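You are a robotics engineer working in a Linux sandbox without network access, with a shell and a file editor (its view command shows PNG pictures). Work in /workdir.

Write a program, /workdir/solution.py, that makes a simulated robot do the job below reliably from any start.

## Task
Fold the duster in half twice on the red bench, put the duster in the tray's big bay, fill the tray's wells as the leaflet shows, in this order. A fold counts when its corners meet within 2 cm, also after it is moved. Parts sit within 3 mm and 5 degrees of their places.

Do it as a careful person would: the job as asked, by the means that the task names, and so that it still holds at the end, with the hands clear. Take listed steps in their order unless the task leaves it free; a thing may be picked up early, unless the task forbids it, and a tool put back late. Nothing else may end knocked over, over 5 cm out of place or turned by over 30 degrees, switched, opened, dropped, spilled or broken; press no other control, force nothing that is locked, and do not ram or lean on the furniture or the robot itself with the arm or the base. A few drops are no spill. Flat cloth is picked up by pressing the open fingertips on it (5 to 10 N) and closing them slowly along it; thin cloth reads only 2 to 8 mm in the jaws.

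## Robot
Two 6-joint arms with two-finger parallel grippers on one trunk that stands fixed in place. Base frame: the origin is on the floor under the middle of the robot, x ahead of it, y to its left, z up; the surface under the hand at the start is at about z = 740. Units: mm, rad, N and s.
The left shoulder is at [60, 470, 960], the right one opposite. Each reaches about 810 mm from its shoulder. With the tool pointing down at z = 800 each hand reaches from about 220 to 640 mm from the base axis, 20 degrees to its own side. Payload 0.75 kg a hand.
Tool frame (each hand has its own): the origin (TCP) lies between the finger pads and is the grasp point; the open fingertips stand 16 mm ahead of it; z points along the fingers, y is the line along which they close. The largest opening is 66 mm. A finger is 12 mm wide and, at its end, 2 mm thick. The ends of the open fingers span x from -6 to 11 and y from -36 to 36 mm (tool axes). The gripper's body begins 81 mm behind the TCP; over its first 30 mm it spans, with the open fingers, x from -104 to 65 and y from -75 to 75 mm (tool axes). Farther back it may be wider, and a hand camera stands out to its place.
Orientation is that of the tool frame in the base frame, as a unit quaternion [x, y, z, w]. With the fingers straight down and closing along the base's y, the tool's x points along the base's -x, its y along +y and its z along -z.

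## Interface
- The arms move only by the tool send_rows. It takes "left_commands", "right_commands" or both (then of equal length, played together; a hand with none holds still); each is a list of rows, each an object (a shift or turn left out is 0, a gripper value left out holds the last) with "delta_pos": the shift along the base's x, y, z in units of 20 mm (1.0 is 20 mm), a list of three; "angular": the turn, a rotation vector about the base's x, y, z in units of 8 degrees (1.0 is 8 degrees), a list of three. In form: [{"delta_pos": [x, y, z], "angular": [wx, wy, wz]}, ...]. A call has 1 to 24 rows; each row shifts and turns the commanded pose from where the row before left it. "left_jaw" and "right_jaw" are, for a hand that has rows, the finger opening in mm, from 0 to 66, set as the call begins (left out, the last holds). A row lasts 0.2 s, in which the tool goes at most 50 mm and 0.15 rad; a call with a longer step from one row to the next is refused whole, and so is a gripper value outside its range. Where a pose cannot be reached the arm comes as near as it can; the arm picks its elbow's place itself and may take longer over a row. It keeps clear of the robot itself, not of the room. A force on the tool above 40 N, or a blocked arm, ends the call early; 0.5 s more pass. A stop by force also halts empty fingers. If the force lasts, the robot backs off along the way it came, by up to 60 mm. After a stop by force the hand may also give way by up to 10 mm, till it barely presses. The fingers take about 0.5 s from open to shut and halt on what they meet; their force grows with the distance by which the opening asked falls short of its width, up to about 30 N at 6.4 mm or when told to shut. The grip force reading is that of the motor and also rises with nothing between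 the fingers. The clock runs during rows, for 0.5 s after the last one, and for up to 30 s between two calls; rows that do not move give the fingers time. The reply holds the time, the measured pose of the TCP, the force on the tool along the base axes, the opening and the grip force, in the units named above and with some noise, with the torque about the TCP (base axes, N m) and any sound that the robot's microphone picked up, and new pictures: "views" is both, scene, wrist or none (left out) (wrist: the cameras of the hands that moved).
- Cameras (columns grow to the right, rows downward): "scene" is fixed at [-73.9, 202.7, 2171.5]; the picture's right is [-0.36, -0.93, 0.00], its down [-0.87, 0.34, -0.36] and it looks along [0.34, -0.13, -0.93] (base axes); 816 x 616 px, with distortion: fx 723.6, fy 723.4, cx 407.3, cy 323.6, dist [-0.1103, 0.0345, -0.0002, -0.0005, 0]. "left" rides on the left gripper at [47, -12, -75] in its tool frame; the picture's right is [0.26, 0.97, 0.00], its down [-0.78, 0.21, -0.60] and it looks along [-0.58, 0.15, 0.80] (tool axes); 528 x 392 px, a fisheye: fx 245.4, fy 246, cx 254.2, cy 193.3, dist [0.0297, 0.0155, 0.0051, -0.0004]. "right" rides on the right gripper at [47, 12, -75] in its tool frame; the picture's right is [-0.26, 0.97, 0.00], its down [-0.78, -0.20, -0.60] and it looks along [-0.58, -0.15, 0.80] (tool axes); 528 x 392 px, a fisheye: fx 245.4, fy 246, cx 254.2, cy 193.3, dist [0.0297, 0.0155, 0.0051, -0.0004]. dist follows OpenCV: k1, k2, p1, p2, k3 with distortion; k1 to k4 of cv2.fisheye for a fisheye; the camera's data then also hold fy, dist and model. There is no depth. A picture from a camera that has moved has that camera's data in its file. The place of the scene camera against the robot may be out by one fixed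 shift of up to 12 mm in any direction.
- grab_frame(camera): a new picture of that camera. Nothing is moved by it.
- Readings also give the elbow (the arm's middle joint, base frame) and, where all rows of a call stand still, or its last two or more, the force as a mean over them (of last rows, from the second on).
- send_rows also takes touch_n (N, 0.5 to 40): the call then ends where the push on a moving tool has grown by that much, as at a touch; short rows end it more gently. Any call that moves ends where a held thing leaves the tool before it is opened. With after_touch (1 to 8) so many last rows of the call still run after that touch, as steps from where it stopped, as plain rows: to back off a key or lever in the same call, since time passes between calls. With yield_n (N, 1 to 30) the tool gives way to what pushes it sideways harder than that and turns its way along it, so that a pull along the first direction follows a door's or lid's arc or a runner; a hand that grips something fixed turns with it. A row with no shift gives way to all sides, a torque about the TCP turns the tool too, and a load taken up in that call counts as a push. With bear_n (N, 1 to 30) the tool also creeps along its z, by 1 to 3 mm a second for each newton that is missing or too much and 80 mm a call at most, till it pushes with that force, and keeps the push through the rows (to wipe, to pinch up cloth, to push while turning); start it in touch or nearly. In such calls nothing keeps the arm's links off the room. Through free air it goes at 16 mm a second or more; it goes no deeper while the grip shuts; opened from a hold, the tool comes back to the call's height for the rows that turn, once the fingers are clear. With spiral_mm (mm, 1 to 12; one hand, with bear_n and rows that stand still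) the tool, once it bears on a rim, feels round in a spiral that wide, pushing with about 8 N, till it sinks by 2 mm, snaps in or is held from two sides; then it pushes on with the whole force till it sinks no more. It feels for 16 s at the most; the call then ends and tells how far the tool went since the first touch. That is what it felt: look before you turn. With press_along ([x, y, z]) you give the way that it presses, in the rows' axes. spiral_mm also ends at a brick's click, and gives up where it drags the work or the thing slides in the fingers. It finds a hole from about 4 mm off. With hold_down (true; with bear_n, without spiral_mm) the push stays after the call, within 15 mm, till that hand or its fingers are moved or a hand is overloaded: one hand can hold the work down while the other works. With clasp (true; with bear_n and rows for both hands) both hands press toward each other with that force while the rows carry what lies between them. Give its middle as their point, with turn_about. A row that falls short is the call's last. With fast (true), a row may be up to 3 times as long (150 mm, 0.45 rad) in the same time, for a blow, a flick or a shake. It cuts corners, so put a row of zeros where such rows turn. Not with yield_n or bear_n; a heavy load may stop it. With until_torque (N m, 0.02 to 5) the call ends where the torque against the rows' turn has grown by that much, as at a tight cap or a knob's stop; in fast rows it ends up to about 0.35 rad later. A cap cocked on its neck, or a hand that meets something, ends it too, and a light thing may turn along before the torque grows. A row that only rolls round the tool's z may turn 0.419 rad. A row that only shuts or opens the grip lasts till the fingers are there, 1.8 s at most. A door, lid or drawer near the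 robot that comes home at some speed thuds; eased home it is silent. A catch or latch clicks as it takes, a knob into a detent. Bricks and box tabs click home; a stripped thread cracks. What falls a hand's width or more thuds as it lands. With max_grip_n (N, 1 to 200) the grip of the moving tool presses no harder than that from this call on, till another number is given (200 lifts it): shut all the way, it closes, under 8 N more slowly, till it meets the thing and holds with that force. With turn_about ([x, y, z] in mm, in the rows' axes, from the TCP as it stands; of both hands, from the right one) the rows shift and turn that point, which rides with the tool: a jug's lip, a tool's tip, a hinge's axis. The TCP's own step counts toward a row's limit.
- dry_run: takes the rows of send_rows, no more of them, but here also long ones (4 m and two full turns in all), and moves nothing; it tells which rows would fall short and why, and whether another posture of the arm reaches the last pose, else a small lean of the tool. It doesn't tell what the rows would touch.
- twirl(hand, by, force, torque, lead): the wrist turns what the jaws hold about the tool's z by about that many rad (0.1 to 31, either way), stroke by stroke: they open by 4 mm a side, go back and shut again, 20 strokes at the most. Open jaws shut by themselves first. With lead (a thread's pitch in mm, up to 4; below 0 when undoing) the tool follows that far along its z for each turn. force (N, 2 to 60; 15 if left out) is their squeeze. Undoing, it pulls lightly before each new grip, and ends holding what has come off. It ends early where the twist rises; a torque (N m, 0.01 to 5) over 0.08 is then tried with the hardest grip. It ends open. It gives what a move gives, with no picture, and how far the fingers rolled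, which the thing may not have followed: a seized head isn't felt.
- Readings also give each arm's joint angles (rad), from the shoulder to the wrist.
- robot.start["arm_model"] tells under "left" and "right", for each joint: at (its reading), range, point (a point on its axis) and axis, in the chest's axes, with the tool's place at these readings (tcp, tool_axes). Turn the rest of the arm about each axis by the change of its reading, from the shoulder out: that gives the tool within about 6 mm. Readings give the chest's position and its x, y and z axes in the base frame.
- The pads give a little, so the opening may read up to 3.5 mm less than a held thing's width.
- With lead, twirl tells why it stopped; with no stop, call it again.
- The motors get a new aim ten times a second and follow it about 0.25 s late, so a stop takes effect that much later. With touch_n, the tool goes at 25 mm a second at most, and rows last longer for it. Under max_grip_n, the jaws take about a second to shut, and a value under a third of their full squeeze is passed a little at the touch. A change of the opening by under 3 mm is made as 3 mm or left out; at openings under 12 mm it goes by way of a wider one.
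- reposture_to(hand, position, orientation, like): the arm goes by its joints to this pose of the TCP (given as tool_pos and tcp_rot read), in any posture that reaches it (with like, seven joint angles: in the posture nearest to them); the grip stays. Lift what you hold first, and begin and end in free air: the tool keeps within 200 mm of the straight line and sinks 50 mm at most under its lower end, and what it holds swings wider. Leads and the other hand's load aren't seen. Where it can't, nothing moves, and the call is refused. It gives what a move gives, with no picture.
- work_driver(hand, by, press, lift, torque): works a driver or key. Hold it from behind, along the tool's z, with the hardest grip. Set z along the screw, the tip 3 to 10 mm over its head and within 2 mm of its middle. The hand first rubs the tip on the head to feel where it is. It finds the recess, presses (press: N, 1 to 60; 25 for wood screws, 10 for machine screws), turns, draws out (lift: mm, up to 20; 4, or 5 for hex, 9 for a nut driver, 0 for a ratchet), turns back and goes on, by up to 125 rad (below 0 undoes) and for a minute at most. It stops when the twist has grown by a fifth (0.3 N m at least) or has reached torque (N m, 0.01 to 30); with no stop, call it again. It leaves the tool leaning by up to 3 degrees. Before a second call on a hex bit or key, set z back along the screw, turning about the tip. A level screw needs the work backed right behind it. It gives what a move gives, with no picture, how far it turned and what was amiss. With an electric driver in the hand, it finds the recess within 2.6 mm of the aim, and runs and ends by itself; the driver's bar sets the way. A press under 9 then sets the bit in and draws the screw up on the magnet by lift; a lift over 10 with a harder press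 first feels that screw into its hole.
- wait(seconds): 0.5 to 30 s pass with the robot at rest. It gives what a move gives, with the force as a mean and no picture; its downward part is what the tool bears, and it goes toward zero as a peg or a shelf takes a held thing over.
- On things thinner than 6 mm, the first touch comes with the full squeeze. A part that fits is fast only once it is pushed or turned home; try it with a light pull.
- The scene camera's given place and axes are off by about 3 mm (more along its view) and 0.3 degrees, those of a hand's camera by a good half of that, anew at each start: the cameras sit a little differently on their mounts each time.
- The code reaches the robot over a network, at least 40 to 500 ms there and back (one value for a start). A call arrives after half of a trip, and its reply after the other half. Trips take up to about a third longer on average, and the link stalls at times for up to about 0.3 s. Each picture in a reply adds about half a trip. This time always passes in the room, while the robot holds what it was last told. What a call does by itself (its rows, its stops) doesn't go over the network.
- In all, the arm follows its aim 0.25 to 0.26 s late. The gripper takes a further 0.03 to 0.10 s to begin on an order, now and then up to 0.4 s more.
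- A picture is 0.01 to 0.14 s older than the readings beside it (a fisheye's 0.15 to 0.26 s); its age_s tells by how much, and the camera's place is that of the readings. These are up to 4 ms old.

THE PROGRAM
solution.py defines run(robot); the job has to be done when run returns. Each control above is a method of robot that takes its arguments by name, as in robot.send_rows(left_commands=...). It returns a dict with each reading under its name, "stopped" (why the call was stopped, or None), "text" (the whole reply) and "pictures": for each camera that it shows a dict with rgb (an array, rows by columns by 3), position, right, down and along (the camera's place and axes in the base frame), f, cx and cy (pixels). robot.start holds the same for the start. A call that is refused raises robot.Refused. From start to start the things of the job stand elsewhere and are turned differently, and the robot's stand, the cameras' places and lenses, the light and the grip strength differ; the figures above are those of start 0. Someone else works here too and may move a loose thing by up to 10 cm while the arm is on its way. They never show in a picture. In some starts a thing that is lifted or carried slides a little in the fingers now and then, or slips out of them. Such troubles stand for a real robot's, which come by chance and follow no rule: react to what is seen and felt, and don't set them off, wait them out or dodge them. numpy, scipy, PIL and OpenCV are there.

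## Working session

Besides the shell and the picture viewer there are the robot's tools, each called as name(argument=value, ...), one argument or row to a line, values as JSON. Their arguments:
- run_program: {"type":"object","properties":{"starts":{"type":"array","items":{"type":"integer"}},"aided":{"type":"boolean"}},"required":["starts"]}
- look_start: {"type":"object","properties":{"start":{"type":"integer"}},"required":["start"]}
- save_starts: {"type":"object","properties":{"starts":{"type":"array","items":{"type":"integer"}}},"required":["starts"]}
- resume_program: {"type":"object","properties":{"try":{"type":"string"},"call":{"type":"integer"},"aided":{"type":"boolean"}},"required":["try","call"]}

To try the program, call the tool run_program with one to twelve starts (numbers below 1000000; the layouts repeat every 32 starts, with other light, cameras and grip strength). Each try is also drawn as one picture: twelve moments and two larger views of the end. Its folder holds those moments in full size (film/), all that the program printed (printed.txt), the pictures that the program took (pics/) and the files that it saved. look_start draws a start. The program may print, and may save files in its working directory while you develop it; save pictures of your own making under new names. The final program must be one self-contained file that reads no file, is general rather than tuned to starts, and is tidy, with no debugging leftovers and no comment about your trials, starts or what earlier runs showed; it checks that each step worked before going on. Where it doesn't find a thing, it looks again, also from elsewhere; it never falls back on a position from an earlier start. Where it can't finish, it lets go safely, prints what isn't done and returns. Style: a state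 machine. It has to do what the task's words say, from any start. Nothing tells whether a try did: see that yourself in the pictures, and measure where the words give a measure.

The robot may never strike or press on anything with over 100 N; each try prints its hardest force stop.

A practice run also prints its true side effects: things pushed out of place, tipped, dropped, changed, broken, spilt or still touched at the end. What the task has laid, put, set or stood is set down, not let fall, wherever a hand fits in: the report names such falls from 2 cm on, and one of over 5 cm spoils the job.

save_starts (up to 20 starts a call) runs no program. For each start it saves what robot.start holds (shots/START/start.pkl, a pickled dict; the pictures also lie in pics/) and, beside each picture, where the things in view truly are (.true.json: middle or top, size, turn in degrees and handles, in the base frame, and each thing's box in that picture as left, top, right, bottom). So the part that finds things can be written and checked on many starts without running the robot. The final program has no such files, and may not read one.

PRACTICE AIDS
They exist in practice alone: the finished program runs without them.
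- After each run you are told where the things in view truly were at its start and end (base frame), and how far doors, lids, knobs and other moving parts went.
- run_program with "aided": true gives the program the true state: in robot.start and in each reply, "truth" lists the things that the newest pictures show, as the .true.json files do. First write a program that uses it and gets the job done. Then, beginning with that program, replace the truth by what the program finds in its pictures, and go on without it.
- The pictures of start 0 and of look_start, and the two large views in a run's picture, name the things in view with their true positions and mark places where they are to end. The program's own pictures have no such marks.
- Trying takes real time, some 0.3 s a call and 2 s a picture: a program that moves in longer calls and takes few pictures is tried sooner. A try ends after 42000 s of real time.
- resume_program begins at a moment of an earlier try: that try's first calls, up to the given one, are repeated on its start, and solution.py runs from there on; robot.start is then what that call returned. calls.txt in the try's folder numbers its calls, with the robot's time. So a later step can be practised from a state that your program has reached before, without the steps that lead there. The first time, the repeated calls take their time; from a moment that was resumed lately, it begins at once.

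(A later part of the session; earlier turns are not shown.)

```bash
cd /workdir/dev; cat src/25_mask.py src/27_room.py src/30_world.py src/35_survey.py
```

```text
# ---------------------------------------------------------------- what the robot hides

# Two convex pieces of a finger in tool axes, y counted outward from its pad.
FINGER = (
    np.array([(6, 0, 17), (-7, 0, 17), (6, 5, 17), (-7, 5, 17),
              (32, 1, -58), (-22, 1, -58), (16, 24, -25), (-14, 24, -25)], float),
    np.array([(19, 12, -20), (12, 32, -20), (-14, 34, -17), (15, 43, -28), (-16, 43, -28),
              (24, 38, -75), (-24, 38, -75), (36, 0, -75), (-24, 0, -75)], float),
)
BALL = unit([v for v in itertools.product((-1, 0, 1), repeat=3) if any(v)])


def box_corners(*spans):
    return np.array(list(itertools.product(*spans)), float)


GRIPPER = (box_corners((-35, 65), (-78, 78), (-200, -70)),
           box_corners((-135, 0), (-35, 35), (-190, -80)),
           np.r_[box_corners((-25, 36), (-72, 72), (-75, -20)),
                 box_corners((-8, 8), (-38, 38), (17,))])


def blot_out(mask, view, corners):
    """Clear the pixels of a mask that a convex body with these corners covers."""
    if view.fisheye:
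        corners = np.linspace(corners[:, None], corners[None], 5).reshape(-1, 3)
        corners = corners[(corners - view.position) @ view.axes[:, 2] > -20]
    if len(corners):
        pixels = np.clip(view.project(corners), -9999, 9999).astype(np.int32)
        cv2.fillConvexPoly(mask, cv2.convexHull(pixels), 0)


def finger_free(view, gap):
    """The pixels of a hand's camera (placed in tool axes) that show the room."""
    rows, columns = np.indices(view.clear.shape)
    mask = (np.hypot(columns - view.centre[0], rows - view.centre[1]) < 1.12 * view.focal[0])
    mask = mask.astype(np.uint8)
    for piece, side in itertools.product(FINGER, (1, -1)):
        blot_out(mask, view, (piece + [0, gap / 2, 0]) * [1, side, 1])
    mask[-28:] = 0
    return cv2.erode(mask, disc(6), borderValue=0)


def arm_free(view, postures):
    """The clear pixels of a view that arms at these joint angles leave uncovered."""
    mask = view.clear.copy()
    for arm, q in postures.items():
        elbow, wrist, tcp, _, axes = arm.chain(q)
        for a, b, radius in ((arm.shoulder - 100 * UP, arm.shoulder, 85),
                             (arm.shoulder, elbow, 75), (elbow, elbow, 105), (elbow, wrist, 58)):
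            blot_out(mask, view, np.r_[a + BALL * radius, b + BALL * radius])
        for piece in GRIPPER:
            blot_out(mask, view, tcp + piece @ axes.T)
    return mask


def disc(radius):
    return cv2.getStructuringElement(cv2.MORPH_ELLIPSE, (2 * int(radius) + 1,) * 2)
# ---------------------------------------------------------------- room for the hands

@dataclass
class Block:
    """An upright obstacle: its place (x, y, yaw), its diameter or two sides, and its top."""
    place: tuple
    size: tuple
    top: float

    def distance(self, points):
        return np.maximum(outside_by(to_local(self.place, points), 0, 0, *self.size),
                          np.asarray(points)[..., 2] - self.top)


SHOULDER_BEAM = Block((60, 0, 0), (244, 1200), 865)
TRAVEL_Z = BENCH_Z + 160


def lattice(*spans, step):
    return box_corners(*(np.linspace(a, b, 2 + int((b - a) / step)) for a, b in spans))


# The hand behind the fingers in tool axes: rail, camera, bracket and wrist.
HAND_BOXES = np.array([((-35, 35), (-76, 76), (-110, -68)), ((35, 66), (-30, 30), (-110, -70)),
                       ((-133, -35), (-28, 28), (-145, -85)), ((-38, 38), (-38, 38), (-235, -110))])
FOREARM_RADIUS = 45.0
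HAND_BODY = np.concatenate([lattice(*box, step=28) for box in HAND_BOXES])
FINGER_BODY = np.concatenate([(piece[:, None] + piece[None])[np.triu_indices(len(piece))] / 2
                              for piece in FINGER])


def hand_points(pose, gap):
    finger = FINGER_BODY + [0, gap / 2, 0]
    return pose[0] + np.r_[HAND_BODY, finger, finger * [1, -1, 1]] @ pose[1].T


def room(pose, gap, blocks):
    """How far the hand keeps from the blocks, and its body from the bench."""
    points = hand_points(pose, gap)
    return min(points[:len(HAND_BODY), 2].min() - BENCH_Z - 5,
               SHOULDER_BEAM.distance(points).min() - 12,
               *(block.distance(points).min() for block in blocks))


def apart(poses, gap):
    """The distance between the two hands and forearms in these poses (arm -> pose)."""
    def forearm(arm):
        return arm.chain(arm.solve(*poses[arm]))[:2]

    distances = []
    for arm, other in itertools.permutations(poses):
        points = hand_points(poses[other], gap)
        own = (points - poses[arm][0]) @ poses[arm][1]
        beyond = np.maximum(HAND_BOXES[..., 0] - own[:, None], own[:, None] - HAND_BOXES[..., 1])
        distances += [(norm(np.maximum(beyond, 0)) + np.minimum(beyond.max(-1), 0)).min(),
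                      segment_distance(points, *forearm(arm)).min() - FOREARM_RADIUS,
                      segment_distance(np.linspace(*forearm(other), 12), *forearm(arm)).min()
                      - 2 * FOREARM_RADIUS]
    return min(distances)


def pitched(p, yaw, pitch, tip=0.0):
    """The pose with level jaws, leaning along yaw, whose point tip mm ahead of the TCP is at p."""
    axes = attitude(yaw, leaning(yaw, pitch))
    return np.asarray(p, float) - axes[:, 2] * tip, axes


def shifted(pose, by):
    return pose[0] + by, pose[1]


def best_pose(arm, p, cost, gap, blocks, tip=0.0, margin=8.0, yaws=np.arange(-180, 180, 7.5) * DEG,
              also=lambda pose: True):
    """The pose with level jaws at p of the least cost(yaw, pitch) that has reach and room."""
    choices = itertools.product(yaws, np.arange(-50, 51, 5) * DEG)
    for price, yaw, pitch in sorted((cost(*choice), *choice) for choice in choices):
        if price == np.inf:
            break
        pose = pitched(p, yaw, pitch, tip)
        if (arm.stretch(*pose) < 595 and room(pose, gap, blocks) > margin and arm.reaches(*pose)
                and also(pose)):
            return pose
    return None


def pair_poses(tips, yaws, before, blocks):
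    """Poses of both hands with their fingertips at tips: as near to upright, to their yaws and
    to the poses before as reach and room allow."""
    arms = list(tips)
    yaws = {arm: arm.bearing(tips[arm]) + np.clip(wrap(yaws[arm] - arm.bearing(tips[arm])), -2.6, 2.6)
            for arm in arms}
    weights = np.tile([1.3, 1.3, 1.2], 2)
    last = np.concatenate([tilt_of(before[arm][1]) for arm in arms])
    away = np.concatenate([leaning(heading(along(arm.bearing(tips[arm])) + unit(tips[other] - tips[arm])), 0.7)
                           for arm, other in itertools.permutations(arms)])

    def poses(values):
        axes = {arm: attitude(yaws[arm] + swing, (x, y, 0))
                for arm, (x, y, swing) in zip(arms, values.reshape(2, 3))}
        return {arm: (tips[arm] - axes[arm][:, 2] * TIP, axes[arm]) for arm in arms}

    def shortfalls(values):
        pair = poses(values)
        return np.maximum([26 - apart(pair, 22)] + [
            short for arm, pose in pair.items() for short in (
                11 - room(pose, 22, blocks), 12 - 150 * arm.slack(*pose), arm.stretch(*pose) - 588)], 0)

    for first in (last, away):
        values = least_squares(lambda v: np.r_[weights * v, 0.5 * (v - last), 0.4 * shortfalls(v)],
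                               first + 0.01, diff_step=1e-4, xtol=3e-3, ftol=1e-3, max_nfev=30).x
        if shortfalls(values).max() < 7:
            return poses(values)
    raise Trouble("the hands have no room to hold the duster there")


def aloft(arm, pose, z=TRAVEL_Z):
    """The pose raised to at least this height, drawn in toward the shoulder if it has to be."""
    p = at_height(pose[0], max(pose[0][2], z))
    for back in range(0, 90, 10):
        if arm.slack(p - along(arm.bearing(p)) * back, pose[1]) > -0.02:
            return p - along(arm.bearing(p)) * back, pose[1]
    return p, pose[1]


def travel(rig, poses, jaws=None, speed=220.0, **options):
    """Take hands to their poses (arm -> pose) over the top of what stands on the bench."""
    return rig.move({arm: [aloft(arm, arm.aim), aloft(arm, pose), pose]
                     for arm, pose in poses.items()}, speed, jaws, rest=2, **options)
# ---------------------------------------------------------------- colours and edges

def hues(rgb):
    """Log red-to-green and green-to-blue ratios, which shade leaves nearly unchanged."""
    level = np.log(np.asarray(rgb, np.float32) + 2)
    return level[..., 0] - level[..., 1], level[..., 1] - level[..., 2]


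def is_bench(rgb):
    red, yellow = hues(rgb)
    return (red > 0.27) & (red < 0.62) & (abs(yellow - 0.03) < 0.17)


def is_wood(rgb):
    red, yellow = hues(rgb)
    return (red > 0.05) & (red < 0.3) & (yellow > 0.18) & (yellow < 0.58)


def balanced(view):
    """The picture in the colours of a standard light, taken from the bench's paint."""
    rgb = view.rgb.astype(np.float32)
    small = cv2.blur(rgb, (3, 3))[::4, ::4]
    paint = small[is_bench(small) & (view.clear[::4, ::4] > 0) & (small[..., 0] > 45)]
    if len(paint) < 150:
        return rgb
    gain = np.array([100, 65, 63.5]) / np.median(paint, axis=0)
    level = gain.mean()
    return rgb * (np.clip(gain / level, 0.9, 1.1) * np.clip(level, 0.7, 1.45)).astype(np.float32)


def line_edge(a, b, normal, count, trim):
    """Samples of a straight edge: point, direction, and normal toward the brighter side."""
    a, b = np.asarray(a, float), np.asarray(b, float)
    way = unit(b - a)
    points = np.linspace(a + way * trim, b - way * trim, count)
    return np.stack([points, np.tile(way, (count, 1)), np.tile(normal, (count, 1))], 1)


def rectangle_edges(x, y, length, width, z, count, trim, outward=1):
    corners = np.array([(1, -1, 0), (1, 1, 0), (-1, 1, 0), (-1, -1, 0)]) * [length / 2, width / 2, 0]
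    return np.concatenate([
        line_edge(corners[i] + [x, y, z], corners[(i + 1) % 4] + [x, y, z],
                  along(i * np.pi / 2) * outward, count, trim) for i in range(4)])


def circle_edges(x, y, diameter, z, count):
    normals = np.array([along(a) for a in np.arange(count) * 2 * np.pi / count])
    return np.stack([normals * diameter / 2 + [x, y, z], np.cross(UP, normals), normals], 1)


BENCH_EDGES = rectangle_edges(0, 0, *BENCH_SIZE, BENCH_Z, 70, 10, outward=-1)
TRAY_OUTER_EDGES = rectangle_edges(0, 0, *TRAY_SIZE, TRAY_RIM_Z, 20, 8, outward=-1)
TRAY_INNER_EDGES = np.concatenate(
    [circle_edges(*well, TRAY_PLATE_Z, 24) if len(well) == 3
     else rectangle_edges(*well, TRAY_PLATE_Z, 5, 3) for well in WELLS.values()]
    + [rectangle_edges(*bay, TRAY_RIM_Z, 14, 8) for bay in (BIG_BAY, WELL_BAY)])


def snap(view, image, edges, reach, least):
    """Find, within reach pixels of each edge sample, where the image rises along its normal
    (or, in a colour image, changes).

    Returns which samples were found, and their pixels and image normals.
    """
    start = view.project(edges[:, 0])
    way = unit(view.project(edges[:, 0] + edges[:, 1]) - start)
    normal = np.c_[way[:, 1], -way[:, 0]]
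    normal *= np.sign((normal * (view.project(edges[:, 0] + edges[:, 2]) - start)).sum(1))[:, None]
    steps = np.arange(-reach - 1.5, reach + 1.6, 0.5)
    line = start[:, None] + normal[:, None] * steps[:, None]
    profile = sum(sample(image, line + k * way[:, None], cv2.INTER_CUBIC) for k in (-1.2, 0, 1.2)) / 3
    clear = sample(view.clear, line, cv2.INTER_NEAREST)[:, 2:-2]
    rise, steps = profile[:, 4:] - profile[:, :-4], steps[2:-2]
    if image.ndim == 3:
        rise = norm(rise - 0.5 * rise.mean(-1, keepdims=True))
    best = np.argmax((rise * clear * np.exp(-0.5 * (steps / reach) ** 2))[:, 1:-1], 1) + 1
    each = np.arange(len(best))
    before, peak, after = rise[each, best - 1], rise[each, best], rise[each, best + 1]
    shift = steps[best] + 0.25 * np.clip(
        (before - after) / np.minimum(before - 2 * peak + after, -1e-6), -2, 2)
    found = (clear[each, best] > 0) & (clear[:, len(steps) // 2] > 0) & (peak > least)
    return found, (start + normal * shift[:, None])[found], normal[found]


def improve(blocks, x, mean, spread, scale, steps=1):
    """Robust Gauss-Newton steps. Each block is (indices of x, residuals of these values)."""
    x = np.array(x, float)
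    for _ in range(steps):
        matrix, vector = np.diag(1 / spread ** 2), (x - mean) / spread ** 2
        for indices, residuals in blocks:
            now = residuals(x[indices])
            slopes = np.array([(residuals(x[indices] + step) - now) / step.sum()
                               for step in np.diag(spread[indices] * 1e-3)])
            weighted = slopes / (1 + (now / scale) ** 2)
            matrix[np.ix_(indices, indices)] += weighted @ slopes.T
            vector[indices] += weighted @ now
        x -= np.linalg.solve(matrix, vector)
    return x


# ---------------------------------------------------------------- bench, tray and calibration

class Grid:
    """A level raster over the bench; rows run along x and columns along y."""

    def __init__(self, xs, ys, step):
        self.origin, self.step = np.array([xs[0], ys[0]], float), step
        self.xy = np.stack(np.meshgrid(np.arange(*xs, step), np.arange(*ys, step), indexing="ij"), -1)

    def points(self, z):
        return np.dstack([self.xy, np.full(self.xy.shape[:2], z)])

    def cell(self, points):
        """(column, row) of points, as pixels of an image on this grid."""
        return ((np.asarray(points)[..., :2] - self.origin) / self.step)[..., ::-1]

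    def place(self, cells):
        return self.origin + np.asarray(cells, float)[..., ::-1] * self.step


def match_shape(grid, evidence, shape, radius, yaws):
    """The best score and place (x, y, yaw) of a weight pattern shape(local points)."""
    patch = Grid((-radius, radius + 1), (-radius, radius + 1), grid.step).points(0)
    best = -np.inf, None
    for yaw in yaws:
        weights = shape(patch @ rot_z(yaw)).astype(np.float32)
        scores = cv2.filter2D(evidence.astype(np.float32), -1, weights / abs(weights).sum(),
                              borderType=cv2.BORDER_CONSTANT)
        _, score, _, cell = cv2.minMaxLoc(scores)
        if score > best[0]:
            best = score, np.array([*grid.place(cell), yaw])
    return best


def outside_by(points, x, y, *size):
    """How far points lie outside a circle or a rectangle; negative inside."""
    if len(size) == 1:
        return norm(points[..., :2] - [x, y]) - size[0] / 2
    return (abs(points[..., :2] - [x, y]) - np.array(size) / 2).max(-1)


def colour_evidence(views, points, test):
    """Between 1 where all views show the colour at these points and -1 where none does."""
    seen = [view.sees(points) for view in views]
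    votes = sum((2.0 * test(view.sample(cv2.blur(balanced(view), (3, 3)), points)) - 1) * sees
                for view, sees in zip(views, seen))
    return votes / np.maximum(np.sum(seen, axis=0), 1)


def find_bench(views):
    def shape(p):
        out = outside_by(p, 0, 0, *BENCH_SIZE)
        return np.where(out < 0, 0.1 + 0.9 * (out > -60), -1.0 * (out < 60))

    grid = Grid((0, 1300), (-1100, 1100), 10)
    evidence = colour_evidence(views, grid.points(BENCH_Z), is_bench)
    score, place = match_shape(grid, evidence, shape, 800, np.arange(-30, 31, 1.5) * DEG)
    return place if score > 0.25 else None


def find_tray(views):
    def shape(p):
        out = outside_by(p, 0, 0, *TRAY_SIZE)
        return np.where(out < 0, 0.3 + 0.7 * (out > -24), -1.0 * (out < 24))

    def well_brightness(place):
        wells = to_world(place, [(x, y, TRAY_PLATE_Z) for x, y, *_ in WELLS.values()])
        seen = [view.sample(balanced(view)[..., 0], wells)[view.sees(wells)] for view in views]
        return np.mean(np.r_[np.concatenate(seen), 100])

    grid = Grid((150, 1100), (-900, 900), 4)
    evidence = colour_evidence(views, grid.points(TRAY_PLATE_Z - 6), is_wood)
    score, place = match_shape(grid, evidence, shape, 244, np.arange(-90, 90, 2) * DEG)
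    if score < 0.45:
        return None
    return min(place, place + [0, 0, np.pi], key=well_brightness)


def edge_images(view):
    """Images in which the bench's paint, the tray's wood and plain light stand out."""
    rgb = cv2.GaussianBlur(balanced(view), (0, 0), 0.7)
    light = rgb ** 1.7 / 43
    return light[..., 0] - light[..., 1], light[..., 1] - 0.48 * light[..., 0], light.mean(2)


def landmark_residuals(view, images, bench, tray, reach):
    """Match the bench's and tray's edges; gives residuals(view, bench, tray) in pixels."""
    def behind(edges, place):
        return ((to_local(place, view.position) - edges[:, 0]) * edges[:, 2]).sum(1) > 3

    def match(edges, place, image, least):
        world = edges @ rot_z(place[2]).T
        world[:, 0, :2] += place[:2]
        found, pixels, normals = snap(view, image, world, reach, least)
        return edges[found, 0], pixels, normals

    outline = TRAY_OUTER_EDGES.copy()
    outline[~behind(outline, tray), 0, 2] = BENCH_Z
    groups = [match(BENCH_EDGES[behind(BENCH_EDGES, bench)], bench, images[0], 3),
              match(outline if reach > 4 else outline[behind(outline, tray)], tray, images[1], 4)]
    if reach <= 6:
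        groups.append(match(TRAY_INNER_EDGES, tray, images[2], 6))
    on_bench, on_tray = groups[0][0], np.concatenate([g[0] for g in groups[1:]])
    pixels, normals = (np.concatenate([g[k] for g in groups]) for k in (1, 2))

    def residuals(view, bench, tray):
        points = np.r_[to_world(bench, on_bench), to_world(tray, on_tray)]
        return ((view.project(points) - pixels) * normals).sum(1)
    return residuals


ARM_SPREAD = np.r_[[1.0, 1.0, 1.0, 3.0, 2.0, 3.0], [3.0] * 3, [0.3] * 3, [2.0] * 3, [0.2] * 3]


def calibrate(rig, scene, hand_views, bench, tray):
    """Fit both arms' errors, the scene camera and the two places to all pictures at once.

    Returns the bench's and tray's places and each picture's typical miss in pixels.
    """
    x = np.r_[bench, tray, np.zeros(42)]
    mean = x.copy()
    spread = np.r_[[30, 30, 0.1] * 2, [8.0] * 3, [0.4] * 3, ARM_SPREAD, ARM_SPREAD]
    shots = [(np.r_[:12], scene.nudged, edge_images(scene))]
    for arm, view in hand_views:
        first = 12 + 18 * rig.arms.index(arm)
        shots.append((np.r_[:6, first:first + 18],
                      lambda error, arm=arm, view=view: arm.locate(view, error), edge_images(view)))
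    for reach in (36, 30, 22, 14, 9, 6, 4, 3, 2):
        blocks = []
        for indices, placed, images in shots:
            misses = landmark_residuals(placed(x[indices][6:]), images, x[:3], x[3:6],
                                        reach if len(indices) > 12 else min(reach, 10))
            blocks.append((indices, lambda v, misses=misses, placed=placed:
                           misses(placed(v[6:]), v[:3], v[3:6])))
        x = improve(blocks, x, mean, spread / max(1, reach / 6), max(0.5, reach / 5), steps=2)
    rig.scene_error = rig.scene_error + x[6:12]
    for arm, error in zip(rig.arms, (x[12:30], x[30:])):
        arm.error = error
        arm.resync()
    return x[:3], x[3:6], np.array([np.median(np.r_[abs(f(x[i])), 0]) for i, f in blocks])
class Site:
    """Where the bench, the tray and the parts are."""

    def __init__(self, bench, tray):
        self.bench, self.tray = bench, tray
        self.parts = {}
        self.filled = []

    def on_bench(self, x, y, z=BENCH_Z):
        return to_world(self.bench, (x, y, z))

    def on_tray(self, x, y, z=TRAY_PLATE_Z):
        return to_world(self.tray, (x, y, z))

    @property
    def front(self):
        """The x of the bench's near edge."""
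        return self.on_bench(-BENCH_SIZE[0] / 2, -self.bench[1])[0]

    @property
    def lane(self):
        """The y at which the duster is worked on: beside the tray, where both hands reach."""
        return max(45.0, to_world(self.tray, TRAY_OUTER_EDGES[:, 0])[:, 1].max() + DUSTER / 2 + 20)

    def floor(self, p):
        """The height of the surface under a place."""
        p = to_local(self.tray, p)
        if outside_by(p, *BIG_BAY) < 0:
            return TRAY_FLOOR_Z
        return TRAY_PLATE_Z if outside_by(p, 0, 0, *TRAY_SIZE) < 0 else BENCH_Z

    def fixtures(self):
        """The tray, and the space behind it, where the leaflet slopes back."""
        return [Block(self.tray, TRAY_SIZE, TRAY_RIM_Z)] + [
            Block((*self.on_tray(420 + back, 0)[:2], self.tray[2]), (400, 660), BENCH_Z + top)
            for back, top in ((0, 100), (25, 190), (50, 285))]

    def blocks(self, but=None):
        return self.fixtures() + [part.block() for name, part in self.parts.items() if name != but]


def take_views(rig, poses):
    poses = {arm: [pose] for arm, pose in poses.items() if pose is not None}
    if poses:
        rig.move(poses, speed=220, rest=2)
    return [(arm, rig.look(arm)) for arm in poses]


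def calibration_tour(rig, site):
    """Pairs of poses, spread over where the hands will work, that face the landmarks."""
    wells, bay = site.on_tray(-110, 0), site.on_tray(30, 0)
    near_left, far_left = site.on_bench(-300, 600), site.on_bench(300, 600)
    middle = site.on_bench(-330, 0)
    left = [((-250, 130, 930), wells), ((-120, 200, 1010), wells), ((-240, 420, 920), near_left),
            ((-80, 480, 920), near_left), ((60, 440, 930), far_left), ((-40, 260, 900), middle),
            ((-290, 300, 900), middle), ((-300, 560, 900), far_left), ((0, 300, 900), far_left)]
    right = [((-150, -110, 880), wells), ((-40, -100, 880), wells), ((-170, 0, 840), wells),
             ((-130, 90, 850), wells), ((-160, 230, 890), wells), ((-30, 250, 900), wells),
             ((20, 60, 870), wells), ((-190, 60, 960), bay), ((-140, 340, 920), bay)]
    for (a, a_target), (b, b_target) in zip(left, right):
        yield {rig.left: rig.left.gazing(site.on_bench(*a), a_target),
               rig.right: rig.right.gazing(site.on_tray(*b), b_target)}


def survey(rig):
    """Find the bench and the tray and calibrate the arms against them."""
    views = []
    for rounds in ([(370, 270, -45), (340, 440, 20)], [(440, 230, 0), (300, 350, -80)]):
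        for x, y, yaw in rounds:
            views += take_views(rig, {arm: arm.eased(np.array([x, arm.side * y, 1040.0]),
                                                     arm.side * yaw * DEG) for arm in rig.arms})
        views += take_views(rig, {arm: arm.rest for arm in rig.arms})
        scene = rig.overview()
        seen = [scene, scene] + [view for _, view in views]
        site = Site(find_bench(seen), find_tray(seen))
        dbg("coarse", site.bench, site.tray)
        if site.bench is None or site.tray is None:
            continue
        for poses in calibration_tour(rig, site):
            views += take_views(rig, poses)
        site.bench, site.tray, misses = calibrate(rig, scene, views, site.bench, site.tray)
        dbg("fine", site.bench, site.tray, misses * 10, rig.scene_error, rig.left.error, rig.right.error)
        keep("calib", site.bench, site.tray, rig.scene_error, rig.left.error, rig.right.error)
        if np.percentile(misses, 75) < 0.6:
            return site, [arm.locate(view) for arm, view in views]
    raise Trouble("the bench and the tray were not found")
```

```bash
cd /workdir/dev; cat src/40_cloth.py src/60_job.py
```

```text
# ---------------------------------------------------------------- seeing the duster

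DUSTER = 310.0
CLOTH_Z = BENCH_Z + 2
CLOTH_GRID = Grid((170, 860), (-560, 400), 1.5)


def largest_patch(mask):
    count, labels, stats, _ = cv2.connectedComponentsWithStats(mask.astype(np.uint8))
    return labels == 1 + np.argmax(stats[1:, cv2.CC_STAT_AREA]) if count > 1 else mask > 0


def cloth_pixels(view, site):
    """Where a picture shows the duster, and where the bare bench.

    Its sheen is as pale as the tray's wood, so pale pixels count only off the tray.
    """
    rgb = cv2.GaussianBlur(balanced(view), (0, 0), 0.8)
    red, yellow = hues(rgb)
    tint = (red > 0.02) & (red < 0.32) & (rgb[..., 0] > 32)
    sure = cv2.morphologyEx(np.uint8(tint & (yellow > 0.58)), cv2.MORPH_OPEN, disc(1))
    pale = np.uint8(tint & (yellow > 0.26) & (rgb[..., 0] > 90))
    blot_out(pale, view, to_world(site.tray, box_corners(
        *((-side / 2 - 4, side / 2 + 4) for side in TRAY_SIZE), (BENCH_Z, TRAY_RIM_Z + 3))))
    cloth = (cv2.dilate(sure, disc(1)) > 0) & (yellow > 0.45) | (cv2.erode(pale, disc(1)) > 0)
    return np.uint8(cloth), np.uint8(is_bench(rgb) & ~cloth)


@dataclass
class Corner:
    point: np.ndarray
    angle: float
    sides: np.ndarray       # the two directions in which the outline leaves it
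    index: int

    @property
    def inward(self):
        return unit(self.sides.sum(0))


class Outline:
    """The duster's outline on the bench, carved out of several views."""

    def __init__(self, views, site, z=CLOTH_Z):
        points = CLOTH_GRID.points(z)
        seen, cloth, bench = np.zeros((3,) + points.shape[:2])
        for view in views:
            layers = np.dstack([view.clear, *cloth_pixels(view, site)]) * view.clear[..., None]
            layers = view.sample(layers.astype(np.float32), points) > 0.5
            seen, cloth, bench = seen + layers[..., 0], cloth + layers[..., 1], bench + layers[..., 2]
        self.bare = (bench > 0).astype(np.uint8)
        mask = ((2 * cloth >= np.maximum(seen, 1)) & (bench == 0)
                & (outside_by(to_local(site.tray, points), *WELL_BAY) > 0)).astype(np.uint8)
        self.mask = ndimage.binary_fill_holes(
            largest_patch(cv2.morphologyEx(mask, cv2.MORPH_CLOSE, disc(2)))).astype(np.uint8)
        self.area = self.mask.sum() * CLOTH_GRID.step ** 2
        if self.area < 1000:
            raise Trouble("the duster is not in view")
        cells = cv2.findContours(self.mask, cv2.RETR_EXTERNAL, cv2.CHAIN_APPROX_NONE)[0][0][:, 0]
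        loop = ndimage.gaussian_filter1d(CLOTH_GRID.place(cells), 1.0, axis=0, mode="wrap")
        run = np.r_[0, np.cumsum(norm(np.diff(loop, axis=0)))]
        marks = np.arange(run[-1])
        self.points = np.c_[np.interp(marks, run, loop[:, 0]), np.interp(marks, run, loop[:, 1]),
                            np.full(len(marks), z)]
        self.middle = points[self.mask > 0].mean(0)

    def covers(self, points):
        return sample(self.mask, CLOTH_GRID.cell(np.atleast_2d(points)), cv2.INTER_NEAREST) > 0

    def stretch(self, start, end):
        return self.points[np.arange(start, end) % len(self.points)]

    def corners(self, widest=135 * DEG):
        """The convex corners, with their sides fitted as straight lines."""
        ahead, behind = (unit(np.roll(self.points, k, 0) - self.points) for k in (-18, 18))
        angles = np.arccos(np.clip((ahead * behind).sum(1), -1, 1))
        angles[~self.covers(self.points + unit(ahead + behind) * 6)] = np.pi
        found = []
        for i in np.flatnonzero((angles == ndimage.minimum_filter1d(angles, 31, mode="wrap"))
                                & (angles < widest)):
            runs = self.stretch(i + 5, i + 32), self.stretch(i - 31, i - 4)[::-1]
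            sides = unit([run[14:].mean(0) - run[:13].mean(0) for run in runs])
            angle = np.arccos(np.clip(sides[0] @ sides[1], -1, 1))
            found.append(Corner(self.points[i] - unit(sides.sum(0)) * 2.5, angle, sides, i))
        return found

    def is_free(self, corner):
        """Whether the bare bench shows round a corner, so that no shadow of the robot cuts it."""
        around = corner.point + 10 * np.array([-corner.inward, *-corner.sides])
        return self.shows_bench(around).sum() >= 2

    def corner_near(self, point, inward, within):
        """The free corner that faces this way and lies nearest to a point, or None."""
        corners = [corner for corner in self.corners() if self.is_free(corner)
                   and corner.inward @ inward > 0.6 and norm((corner.point - point)[:2]) < within]
        return min(corners, key=lambda corner: norm(corner.point - point), default=None)

    def sides(self, length, slack):
        """Pairs of square corners with a straight edge of about this length between them, each
        as (fault, left, right) for someone who looks across that edge onto the duster."""
        found = []
        for left, right in itertools.permutations(self.corners(), 2):
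            way = unit(left.point - right.point)
            across = np.cross(way, UP)
            edge = np.linspace(left.point, right.point, 12)[1:-1]
            skews = [np.arccos(np.clip(corner.inward @ unit(across + way * sign), -1, 1))
                     for corner, sign in ((left, -1), (right, 1))]
            fault = max(abs(norm(left.point - right.point) - length) / slack, max(skews) / (28 * DEG),
                        *(abs(corner.angle - 85 * DEG) / (30 * DEG) for corner in (left, right)))
            if (fault < 1 and self.covers(edge + across * 30).all()
                    and self.covers(edge - across * 25).sum() < 2):
                found.append((fault, left, right))
        return sorted(found, key=lambda side: side[0])

    def crossing(self, point, inward, within):
        """Where a line through a point enters the outline from the bare bench, or None."""
        line = point + np.arange(-within, within, 0.5)[:, None] * inward
        inside = sample(self.mask.astype(np.float32), CLOTH_GRID.cell(line)) > 0.5
        entries = line[1:][inside[1:] & ~inside[:-1]]
        return next((entry for entry in entries if self.shows_bench(entry - inward * 6)[0]), None)

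    def shows_bench(self, points):
        return sample(self.bare, CLOTH_GRID.cell(np.atleast_2d(points)), cv2.INTER_NEAREST) > 0

    def box(self):
        """The short and the long side of the smallest rectangle round it."""
        return sorted(cv2.minAreaRect(np.float32(self.points[:, :2]))[1])

    def meeting(self, point, ways):
        """Where the two sides that leave a point these ways would meet if their corner were
        not turned over."""
        normals, levels = [], []
        for way in ways:
            marks = point + np.arange(25, 80, 3)[:, None] * unit(way)
            run = self.points[norm(self.points - marks[:, None]).argmin(1), :2]
            dx, dy, x, y = cv2.fitLine(np.float32(run), cv2.DIST_HUBER, 0, 0.01, 0.01)[:, 0]
            normals.append((dy, -dx))
            levels.append(dy * x - dx * y)
        return at_height(np.linalg.lstsq(normals, levels, rcond=None)[0], point[2])

    def frame(self):
        """The meetings of its four sides: near left, near right, far right and far left."""
        box = np.c_[cv2.boxPoints(cv2.minAreaRect(np.float32(self.points[:, :2]))), [self.middle[2]] * 4]
        box = box[np.argsort([heading(corner - box.mean(0)) for corner in box])]
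        box = np.roll(box, -np.argmin(unit(np.roll(box, -1, 0) - box)[:, 1]), 0)
        return np.array([self.meeting(box[i], box[[i - 1, i - 3]] - box[i]) for i in range(4)])


def is_spread(outline):
    """Whether it lies open, with a side toward the robot."""
    frame = outline.frame()
    sides = np.roll(frame, -1, 0) - frame
    return (outline.area > 0.82 * DUSTER ** 2 and abs(norm(sides[0]) - DUSTER - 3) < 14
            and abs(unit(sides[0])[0]) < 0.4 and abs(unit(sides[[1, 3]]) @ unit(sides[0])).max() < 0.15)


def is_folded(outline, times):
    """Whether its outline is that of a duster folded in half so many times."""
    excess = outline.box() - DUSTER / np.array([2, times])
    return outline.area > 0.88 * DUSTER ** 2 / 2 ** times and -12 < excess.min() and excess.max() < 28


def see_duster(rig, site, target=None, z=CLOTH_Z):
    """Look at the duster with both hands, then from above with the arms out of the way."""
    target = np.array([site.front + 190, site.lane, z]) if target is None else target
    travel(rig, {arm: arm.gazing((min(target[0], 430), site.lane + arm.side * 210, 1080), target,
                                 below=14 * DEG) for arm in rig.arms},
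           jaws=dict.fromkeys(rig.arms, OPEN))
    views = [rig.look(arm) for arm in rig.arms]
    travel(rig, {arm: arm.rest for arm in rig.arms})
    outline = Outline(views + [rig.overview()], site, z)
    dbg("see", outline.area / DUSTER ** 2, np.array(outline.box()), [(*k.point[:2].astype(int).tolist(), round(k.angle / DEG)) for k in outline.corners()])
    dbg("   frame", outline.frame()[:, :2].round().tolist())
    keep("outline", outline)
    return outline


@dataclass
class CloseLook:
    """A near corner of the laid out duster, as the hand over it sees it."""
    view: View
    point: np.ndarray       # where its sides meet
    ways: np.ndarray        # their directions: away from the robot, and toward the other corner
    blunt: float            # how far the cloth stays from that point


def see_near_corners(rig, site, outline):
    frame = outline.frame()
    guesses = {rig.left: (frame[0], unit(frame[[3, 1]] - frame[0])),
               rig.right: (frame[1], unit(frame[[2, 0]] - frame[1]))}
    poses = {arm: arm.eased(point + ways.sum(0) * 18 + UP * 75, heading(ways.sum(0)), tip=TIP)
             for arm, (point, ways) in guesses.items()}
    if not all(poses.values()) or min(room(pose, OPEN, site.blocks()) for pose in poses.values()) < 5:
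        raise Trouble("the hands can't get over the duster's corners")
    travel(rig, poses, jaws=dict.fromkeys(poses, OPEN))
    looks = {}
    for arm, (point, ways) in guesses.items():
        view = rig.look(arm)
        close = Outline([view], site)
        meeting = close.meeting(point, ways)
        if norm(meeting - point) > 25:
            raise Trouble("the duster is not where it was")
        looks[arm] = CloseLook(view, meeting, ways, norm(close.points - meeting).min())
        dbg("   near corner", arm.name, meeting, meeting - point, looks[arm].blunt)
        keep("close", arm.name, meeting, ways, looks[arm].blunt)
    return looks
# ---------------------------------------------------------------- keeping track

def follow_tray(rig, site):
    """Look whether the tray has been moved, and if so measure its new place."""
    place = find_tray([rig.overview()])
    if place is not None:
        place[2] = site.tray[2] + wrap(place[2] - site.tray[2], np.pi)
    dbg("tray check", place is not None and (place - site.tray) * [1, 1, 57.3])
    if place is None or norm(place[:2] - site.tray[:2]) < 9 and abs(place[2] - site.tray[2]) < 3 * DEG:
        return
    site.tray = place
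    for spot in ((-110, 200, 930), (-190, 40, 920)):
        pose = rig.right.gazing(site.on_tray(*spot), site.on_tray(-100, 0))
        if pose:
            travel(rig, {rig.right: pose}, jaws={rig.right: OPEN})
            site.tray, _ = tray_in_view(site, rig.look(rig.right), reaches=(16, 10, 6, 4, 2))
    site.parts.update({name: seated(site, name) for name in site.filled})


def look_round(rig, site, turned):
    """Views of the whole bench; turned asks for other viewpoints than the usual ones."""
    views = []
    for x, y, yaw in ((360, 200, -25), (480, 300, 0), (330, 470, 10)):
        poses = {arm: arm.eased(np.array([x + 40 * turned, arm.side * y, 980.0 - 40 * turned]),
                                arm.side * (yaw - 50 * turned) * DEG) for arm in rig.arms}
        travel(rig, poses, jaws=dict.fromkeys(poses, OPEN))
        views += [rig.look(arm) for arm in rig.arms]
    travel(rig, {arm: arm.rest for arm in rig.arms})
    return views + [rig.overview()]


def bench_spots(site, ys):
    return Grid((site.front + 55, 760), ys, 20).points(BENCH_Z).reshape(-1, 3)


def in_the_way(site, outline, point, margin=0.0):
    """Whether a part that stands here could be swept by the duster or the hands that hold it."""
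    return (point[0] < site.front + 430 + margin and point[1] < site.lane + 260 + margin
            or norm((outline.points - point)[:, :2]).min() < 80 + margin)


def free_hands(rig, site):
    """Set down whatever the hands hold, and draw them back."""
    for arm in rig.arms:
        if arm.held and arm.gap > 10:
            try:
                stand_part(rig, site, arm, arm.held,
                           sorted(bench_spots(site, (-200, 500)), key=lambda spot: norm(spot - arm.p)))
            except Trouble:
                if arm.held:
                    rig.move({arm: [(at_height(arm.p, BENCH_Z + 25), arm.axes)]}, speed=25, touch_n=12)
                    let_go(rig, arm, arm.held.carried(arm.aim), 14)
        arm.held = None
    put_down_duster(rig, site)


# ---------------------------------------------------------------- the state machine

class Job:
    """Each state is a method that does one step, checks it and names the next state."""

    # state: how often it may be tried (for each part), and the state that follows a Trouble
    STATES = {
        "survey": (2, "survey"),
        "find_parts": (10, "find_parts"),
        "read_duster": (60, "read_duster"),
        "clear_lane": (5, "find_parts"),
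        "shake_out": (18, "read_duster"),
        "spread": (18, "read_duster"),
        "fold_once": (18, "read_duster"),
        "fold_again": (8, "read_duster"),
        "stow": (6, "check_bay"),
        "check_bay": (8, "read_duster"),
        "next_part": (30, "next_part"),
        "hand_over": (8, "find_parts"),
        "seat": (6, "find_parts"),
        "check_wells": (4, "check_wells"),
    }

    def __init__(self, robot):
        self.rig = Rig(robot)
        self.site = None
        self.views = []
        self.outline = None
        self.name = None        # the part in hand
        self.stowed = False
        self.tries = collections.Counter()

    def tried(self, state):
        return self.tries[state, self.name]

    def survey(self):
        self.site, self.views = survey(self.rig)
        return "find_parts"

    def find_parts(self):
        site = self.site
        follow_tray(self.rig, site)
        wanted = [name for name in WELLS if name not in site.filled]
        for turned in (False, True):
            views, self.views = self.views or look_round(self.rig, site, turned), []
            for name in wanted:
                last = site.parts.pop(name, None)
                part = find_part(name, views, site, near=last and last.middle)
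                if part:
                    site.parts[name] = part
            wanted = [name for name in wanted if name not in site.parts]
            if not wanted:
                break
        self.name = None
        return "next_part" if self.stowed else "read_duster"

    def read_duster(self):
        self.outline = see_duster(self.rig, self.site)
        return self.duster_step()

    def duster_step(self):
        blocking = [part for part in self.site.parts.values() if in_the_way(self.site, self.outline, part.middle)]
        self.name = max(blocking, key=lambda part: part.foot[1]).name if blocking else None
        if blocking:
            return "clear_lane"
        return "fold_once" if is_spread(self.outline) else "spread"

    def clear_lane(self):
        rig, site, place = self.rig, self.site, self.site.parts[self.name].foot
        spots = [spot for spot in bench_spots(site, (100, site.bench[1] + 600))
                 if not in_the_way(site, self.outline, spot, 25)
                 and 280 < norm((spot - rig.left.shoulder)[:2]) < 660]
        stand_part(rig, site, rig.left, take_part(rig, site, rig.left, self.name, to_seat=False),
                   sorted(spots, key=lambda spot: norm(spot - place)))
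        state = self.duster_step()
        return state if state == "clear_lane" else "read_duster"

    def spread(self):
        hold = take_side(self.rig, self.site, self.outline, self.tried("spread"))
        if hold is None:
            return "shake_out"
        lay_flat(hold)
        return "read_duster"

    def shake_out(self):
        lay_flat(shake_out(self.rig, self.site, self.outline, self.tried("shake_out") - 1))
        return "read_duster"

    def fold_once(self):
        corners = see_near_corners(self.rig, self.site, self.outline)
        if max(corner.blunt for corner in corners.values()) > 7:
            return "spread"
        fold_once(self.rig, self.site, corners)
        self.outline = see_duster(self.rig, self.site)
        return "fold_again" if is_folded(self.outline, 1) else self.duster_step()

    def fold_again(self):
        corners = see_near_corners(self.rig, self.site, self.outline)
        fold_again(self.rig, self.site, self.outline, corners)
        self.outline = see_duster(self.rig, self.site)
        return "stow" if is_folded(self.outline, 2) else self.duster_step()

    def stow(self):
        follow_tray(self.rig, self.site)
        stow(self.rig, self.site, max(self.outline.corners(), key=lambda corner: corner.point @ [1, -1, 0]))
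        return "check_bay"

    def check_bay(self):
        site = self.site
        self.outline = see_duster(self.rig, site, site.on_tray(*BIG_BAY[:2]), TRAY_FLOOR_Z + 6)
        beyond = outside_by(to_local(site.tray, self.outline.points), *BIG_BAY).max()
        dbg("bay", beyond)
        if max(self.outline.box()) > DUSTER / 2 + 45:
            return "read_duster"
        self.stowed = beyond < 8
        return "next_part" if self.stowed else "stow"

    def next_part(self):
        site = self.site
        self.name = next((name for name in WELLS if name not in site.filled), None)
        if self.name is None:
            return "check_wells"
        if self.name not in site.parts:
            return "find_parts"
        part = site.parts[self.name]
        ready = part.lean < 10 * DEG and plan_grasp(self.rig.right, site, part, to_seat=True)
        return "seat" if ready else "hand_over"

    def hand_over(self):
        """Stand the part where the right hand, which alone reaches the wells, can take it upright."""
        rig, site = self.rig, self.site
        part = site.parts[self.name]
        arms = sorted(rig.arms, key=lambda arm: -arm.side * part.middle[1])
        arm = next((arm for arm in arms if plan_grasp(arm, site, part, to_seat=False)), arms[0])
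        spots = [spot for spot in bench_spots(site, (-240, 60)) if rig.right.slack(spot + UP * 55, DOWN) > 0.08]
        travel(rig, {rig.other(arm): rig.other(arm).rest})
        stand_part(rig, site, arm, take_part(rig, site, arm, self.name, to_seat=False),
                   sorted(spots, key=lambda spot: norm(spot[:2] - [370, -20])))
        return "next_part"

    def seat(self):
        rig, site = self.rig, self.site
        travel(rig, {rig.left: rig.left.rest})
        follow_tray(rig, site)
        seat_part(rig, site, rig.right, take_part(rig, site, rig.right, self.name, to_seat=True))
        if not sits_in_well(site, self.name, [rig.look(rig.right)]):
            raise Trouble(f"the {self.name} does not sit in its well")
        site.filled.append(self.name)
        return "next_part"

    def check_wells(self):
        rig, site, views = self.rig, self.site, []
        follow_tray(rig, site)
        for spot in ((-170, 150, 900), (-170, -110, 900)):
            pose = rig.right.gazing(site.on_tray(*spot), site.on_tray(-110, 0), below=8 * DEG)
            if pose:
                travel(rig, {rig.right: pose}, jaws={rig.right: OPEN})
                views.append(rig.look(rig.right))
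        site.filled = [name for name in WELLS if sits_in_well(site, name, views)]
        return "done" if len(site.filled) == len(WELLS) else "find_parts"

    def undone(self):
        filled = self.site.filled if self.site else []
        return (([] if self.stowed else ["the duster is not folded and in the big bay"])
                + [f"the {name} is not in its well" for name in WELLS if name not in filled])

    def make_safe(self):
        try:
            if self.site:
                free_hands(self.rig, self.site)
        except (Trouble, self.rig.robot.Refused) as trouble:
            print(f"freeing the hands: {trouble}")

    def work(self):
        state = "survey"
        while state != "done":
            limit, fallback = self.STATES[state]
            self.tries[state, self.name] += 1
            if self.tried(state) > limit:
                break
            keep("state", state, self.name)
            try:
                state = getattr(self, state)()
            except (Trouble, self.rig.robot.Refused) as trouble:
                print(f"{state}: {trouble}")
                self.make_safe()
                state = fallback
        self.make_safe()
        print("Not done: " + "; ".join(self.undone()) if self.undone() else "The kit is packed.")


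def run(robot):
    Job(robot).work()
```

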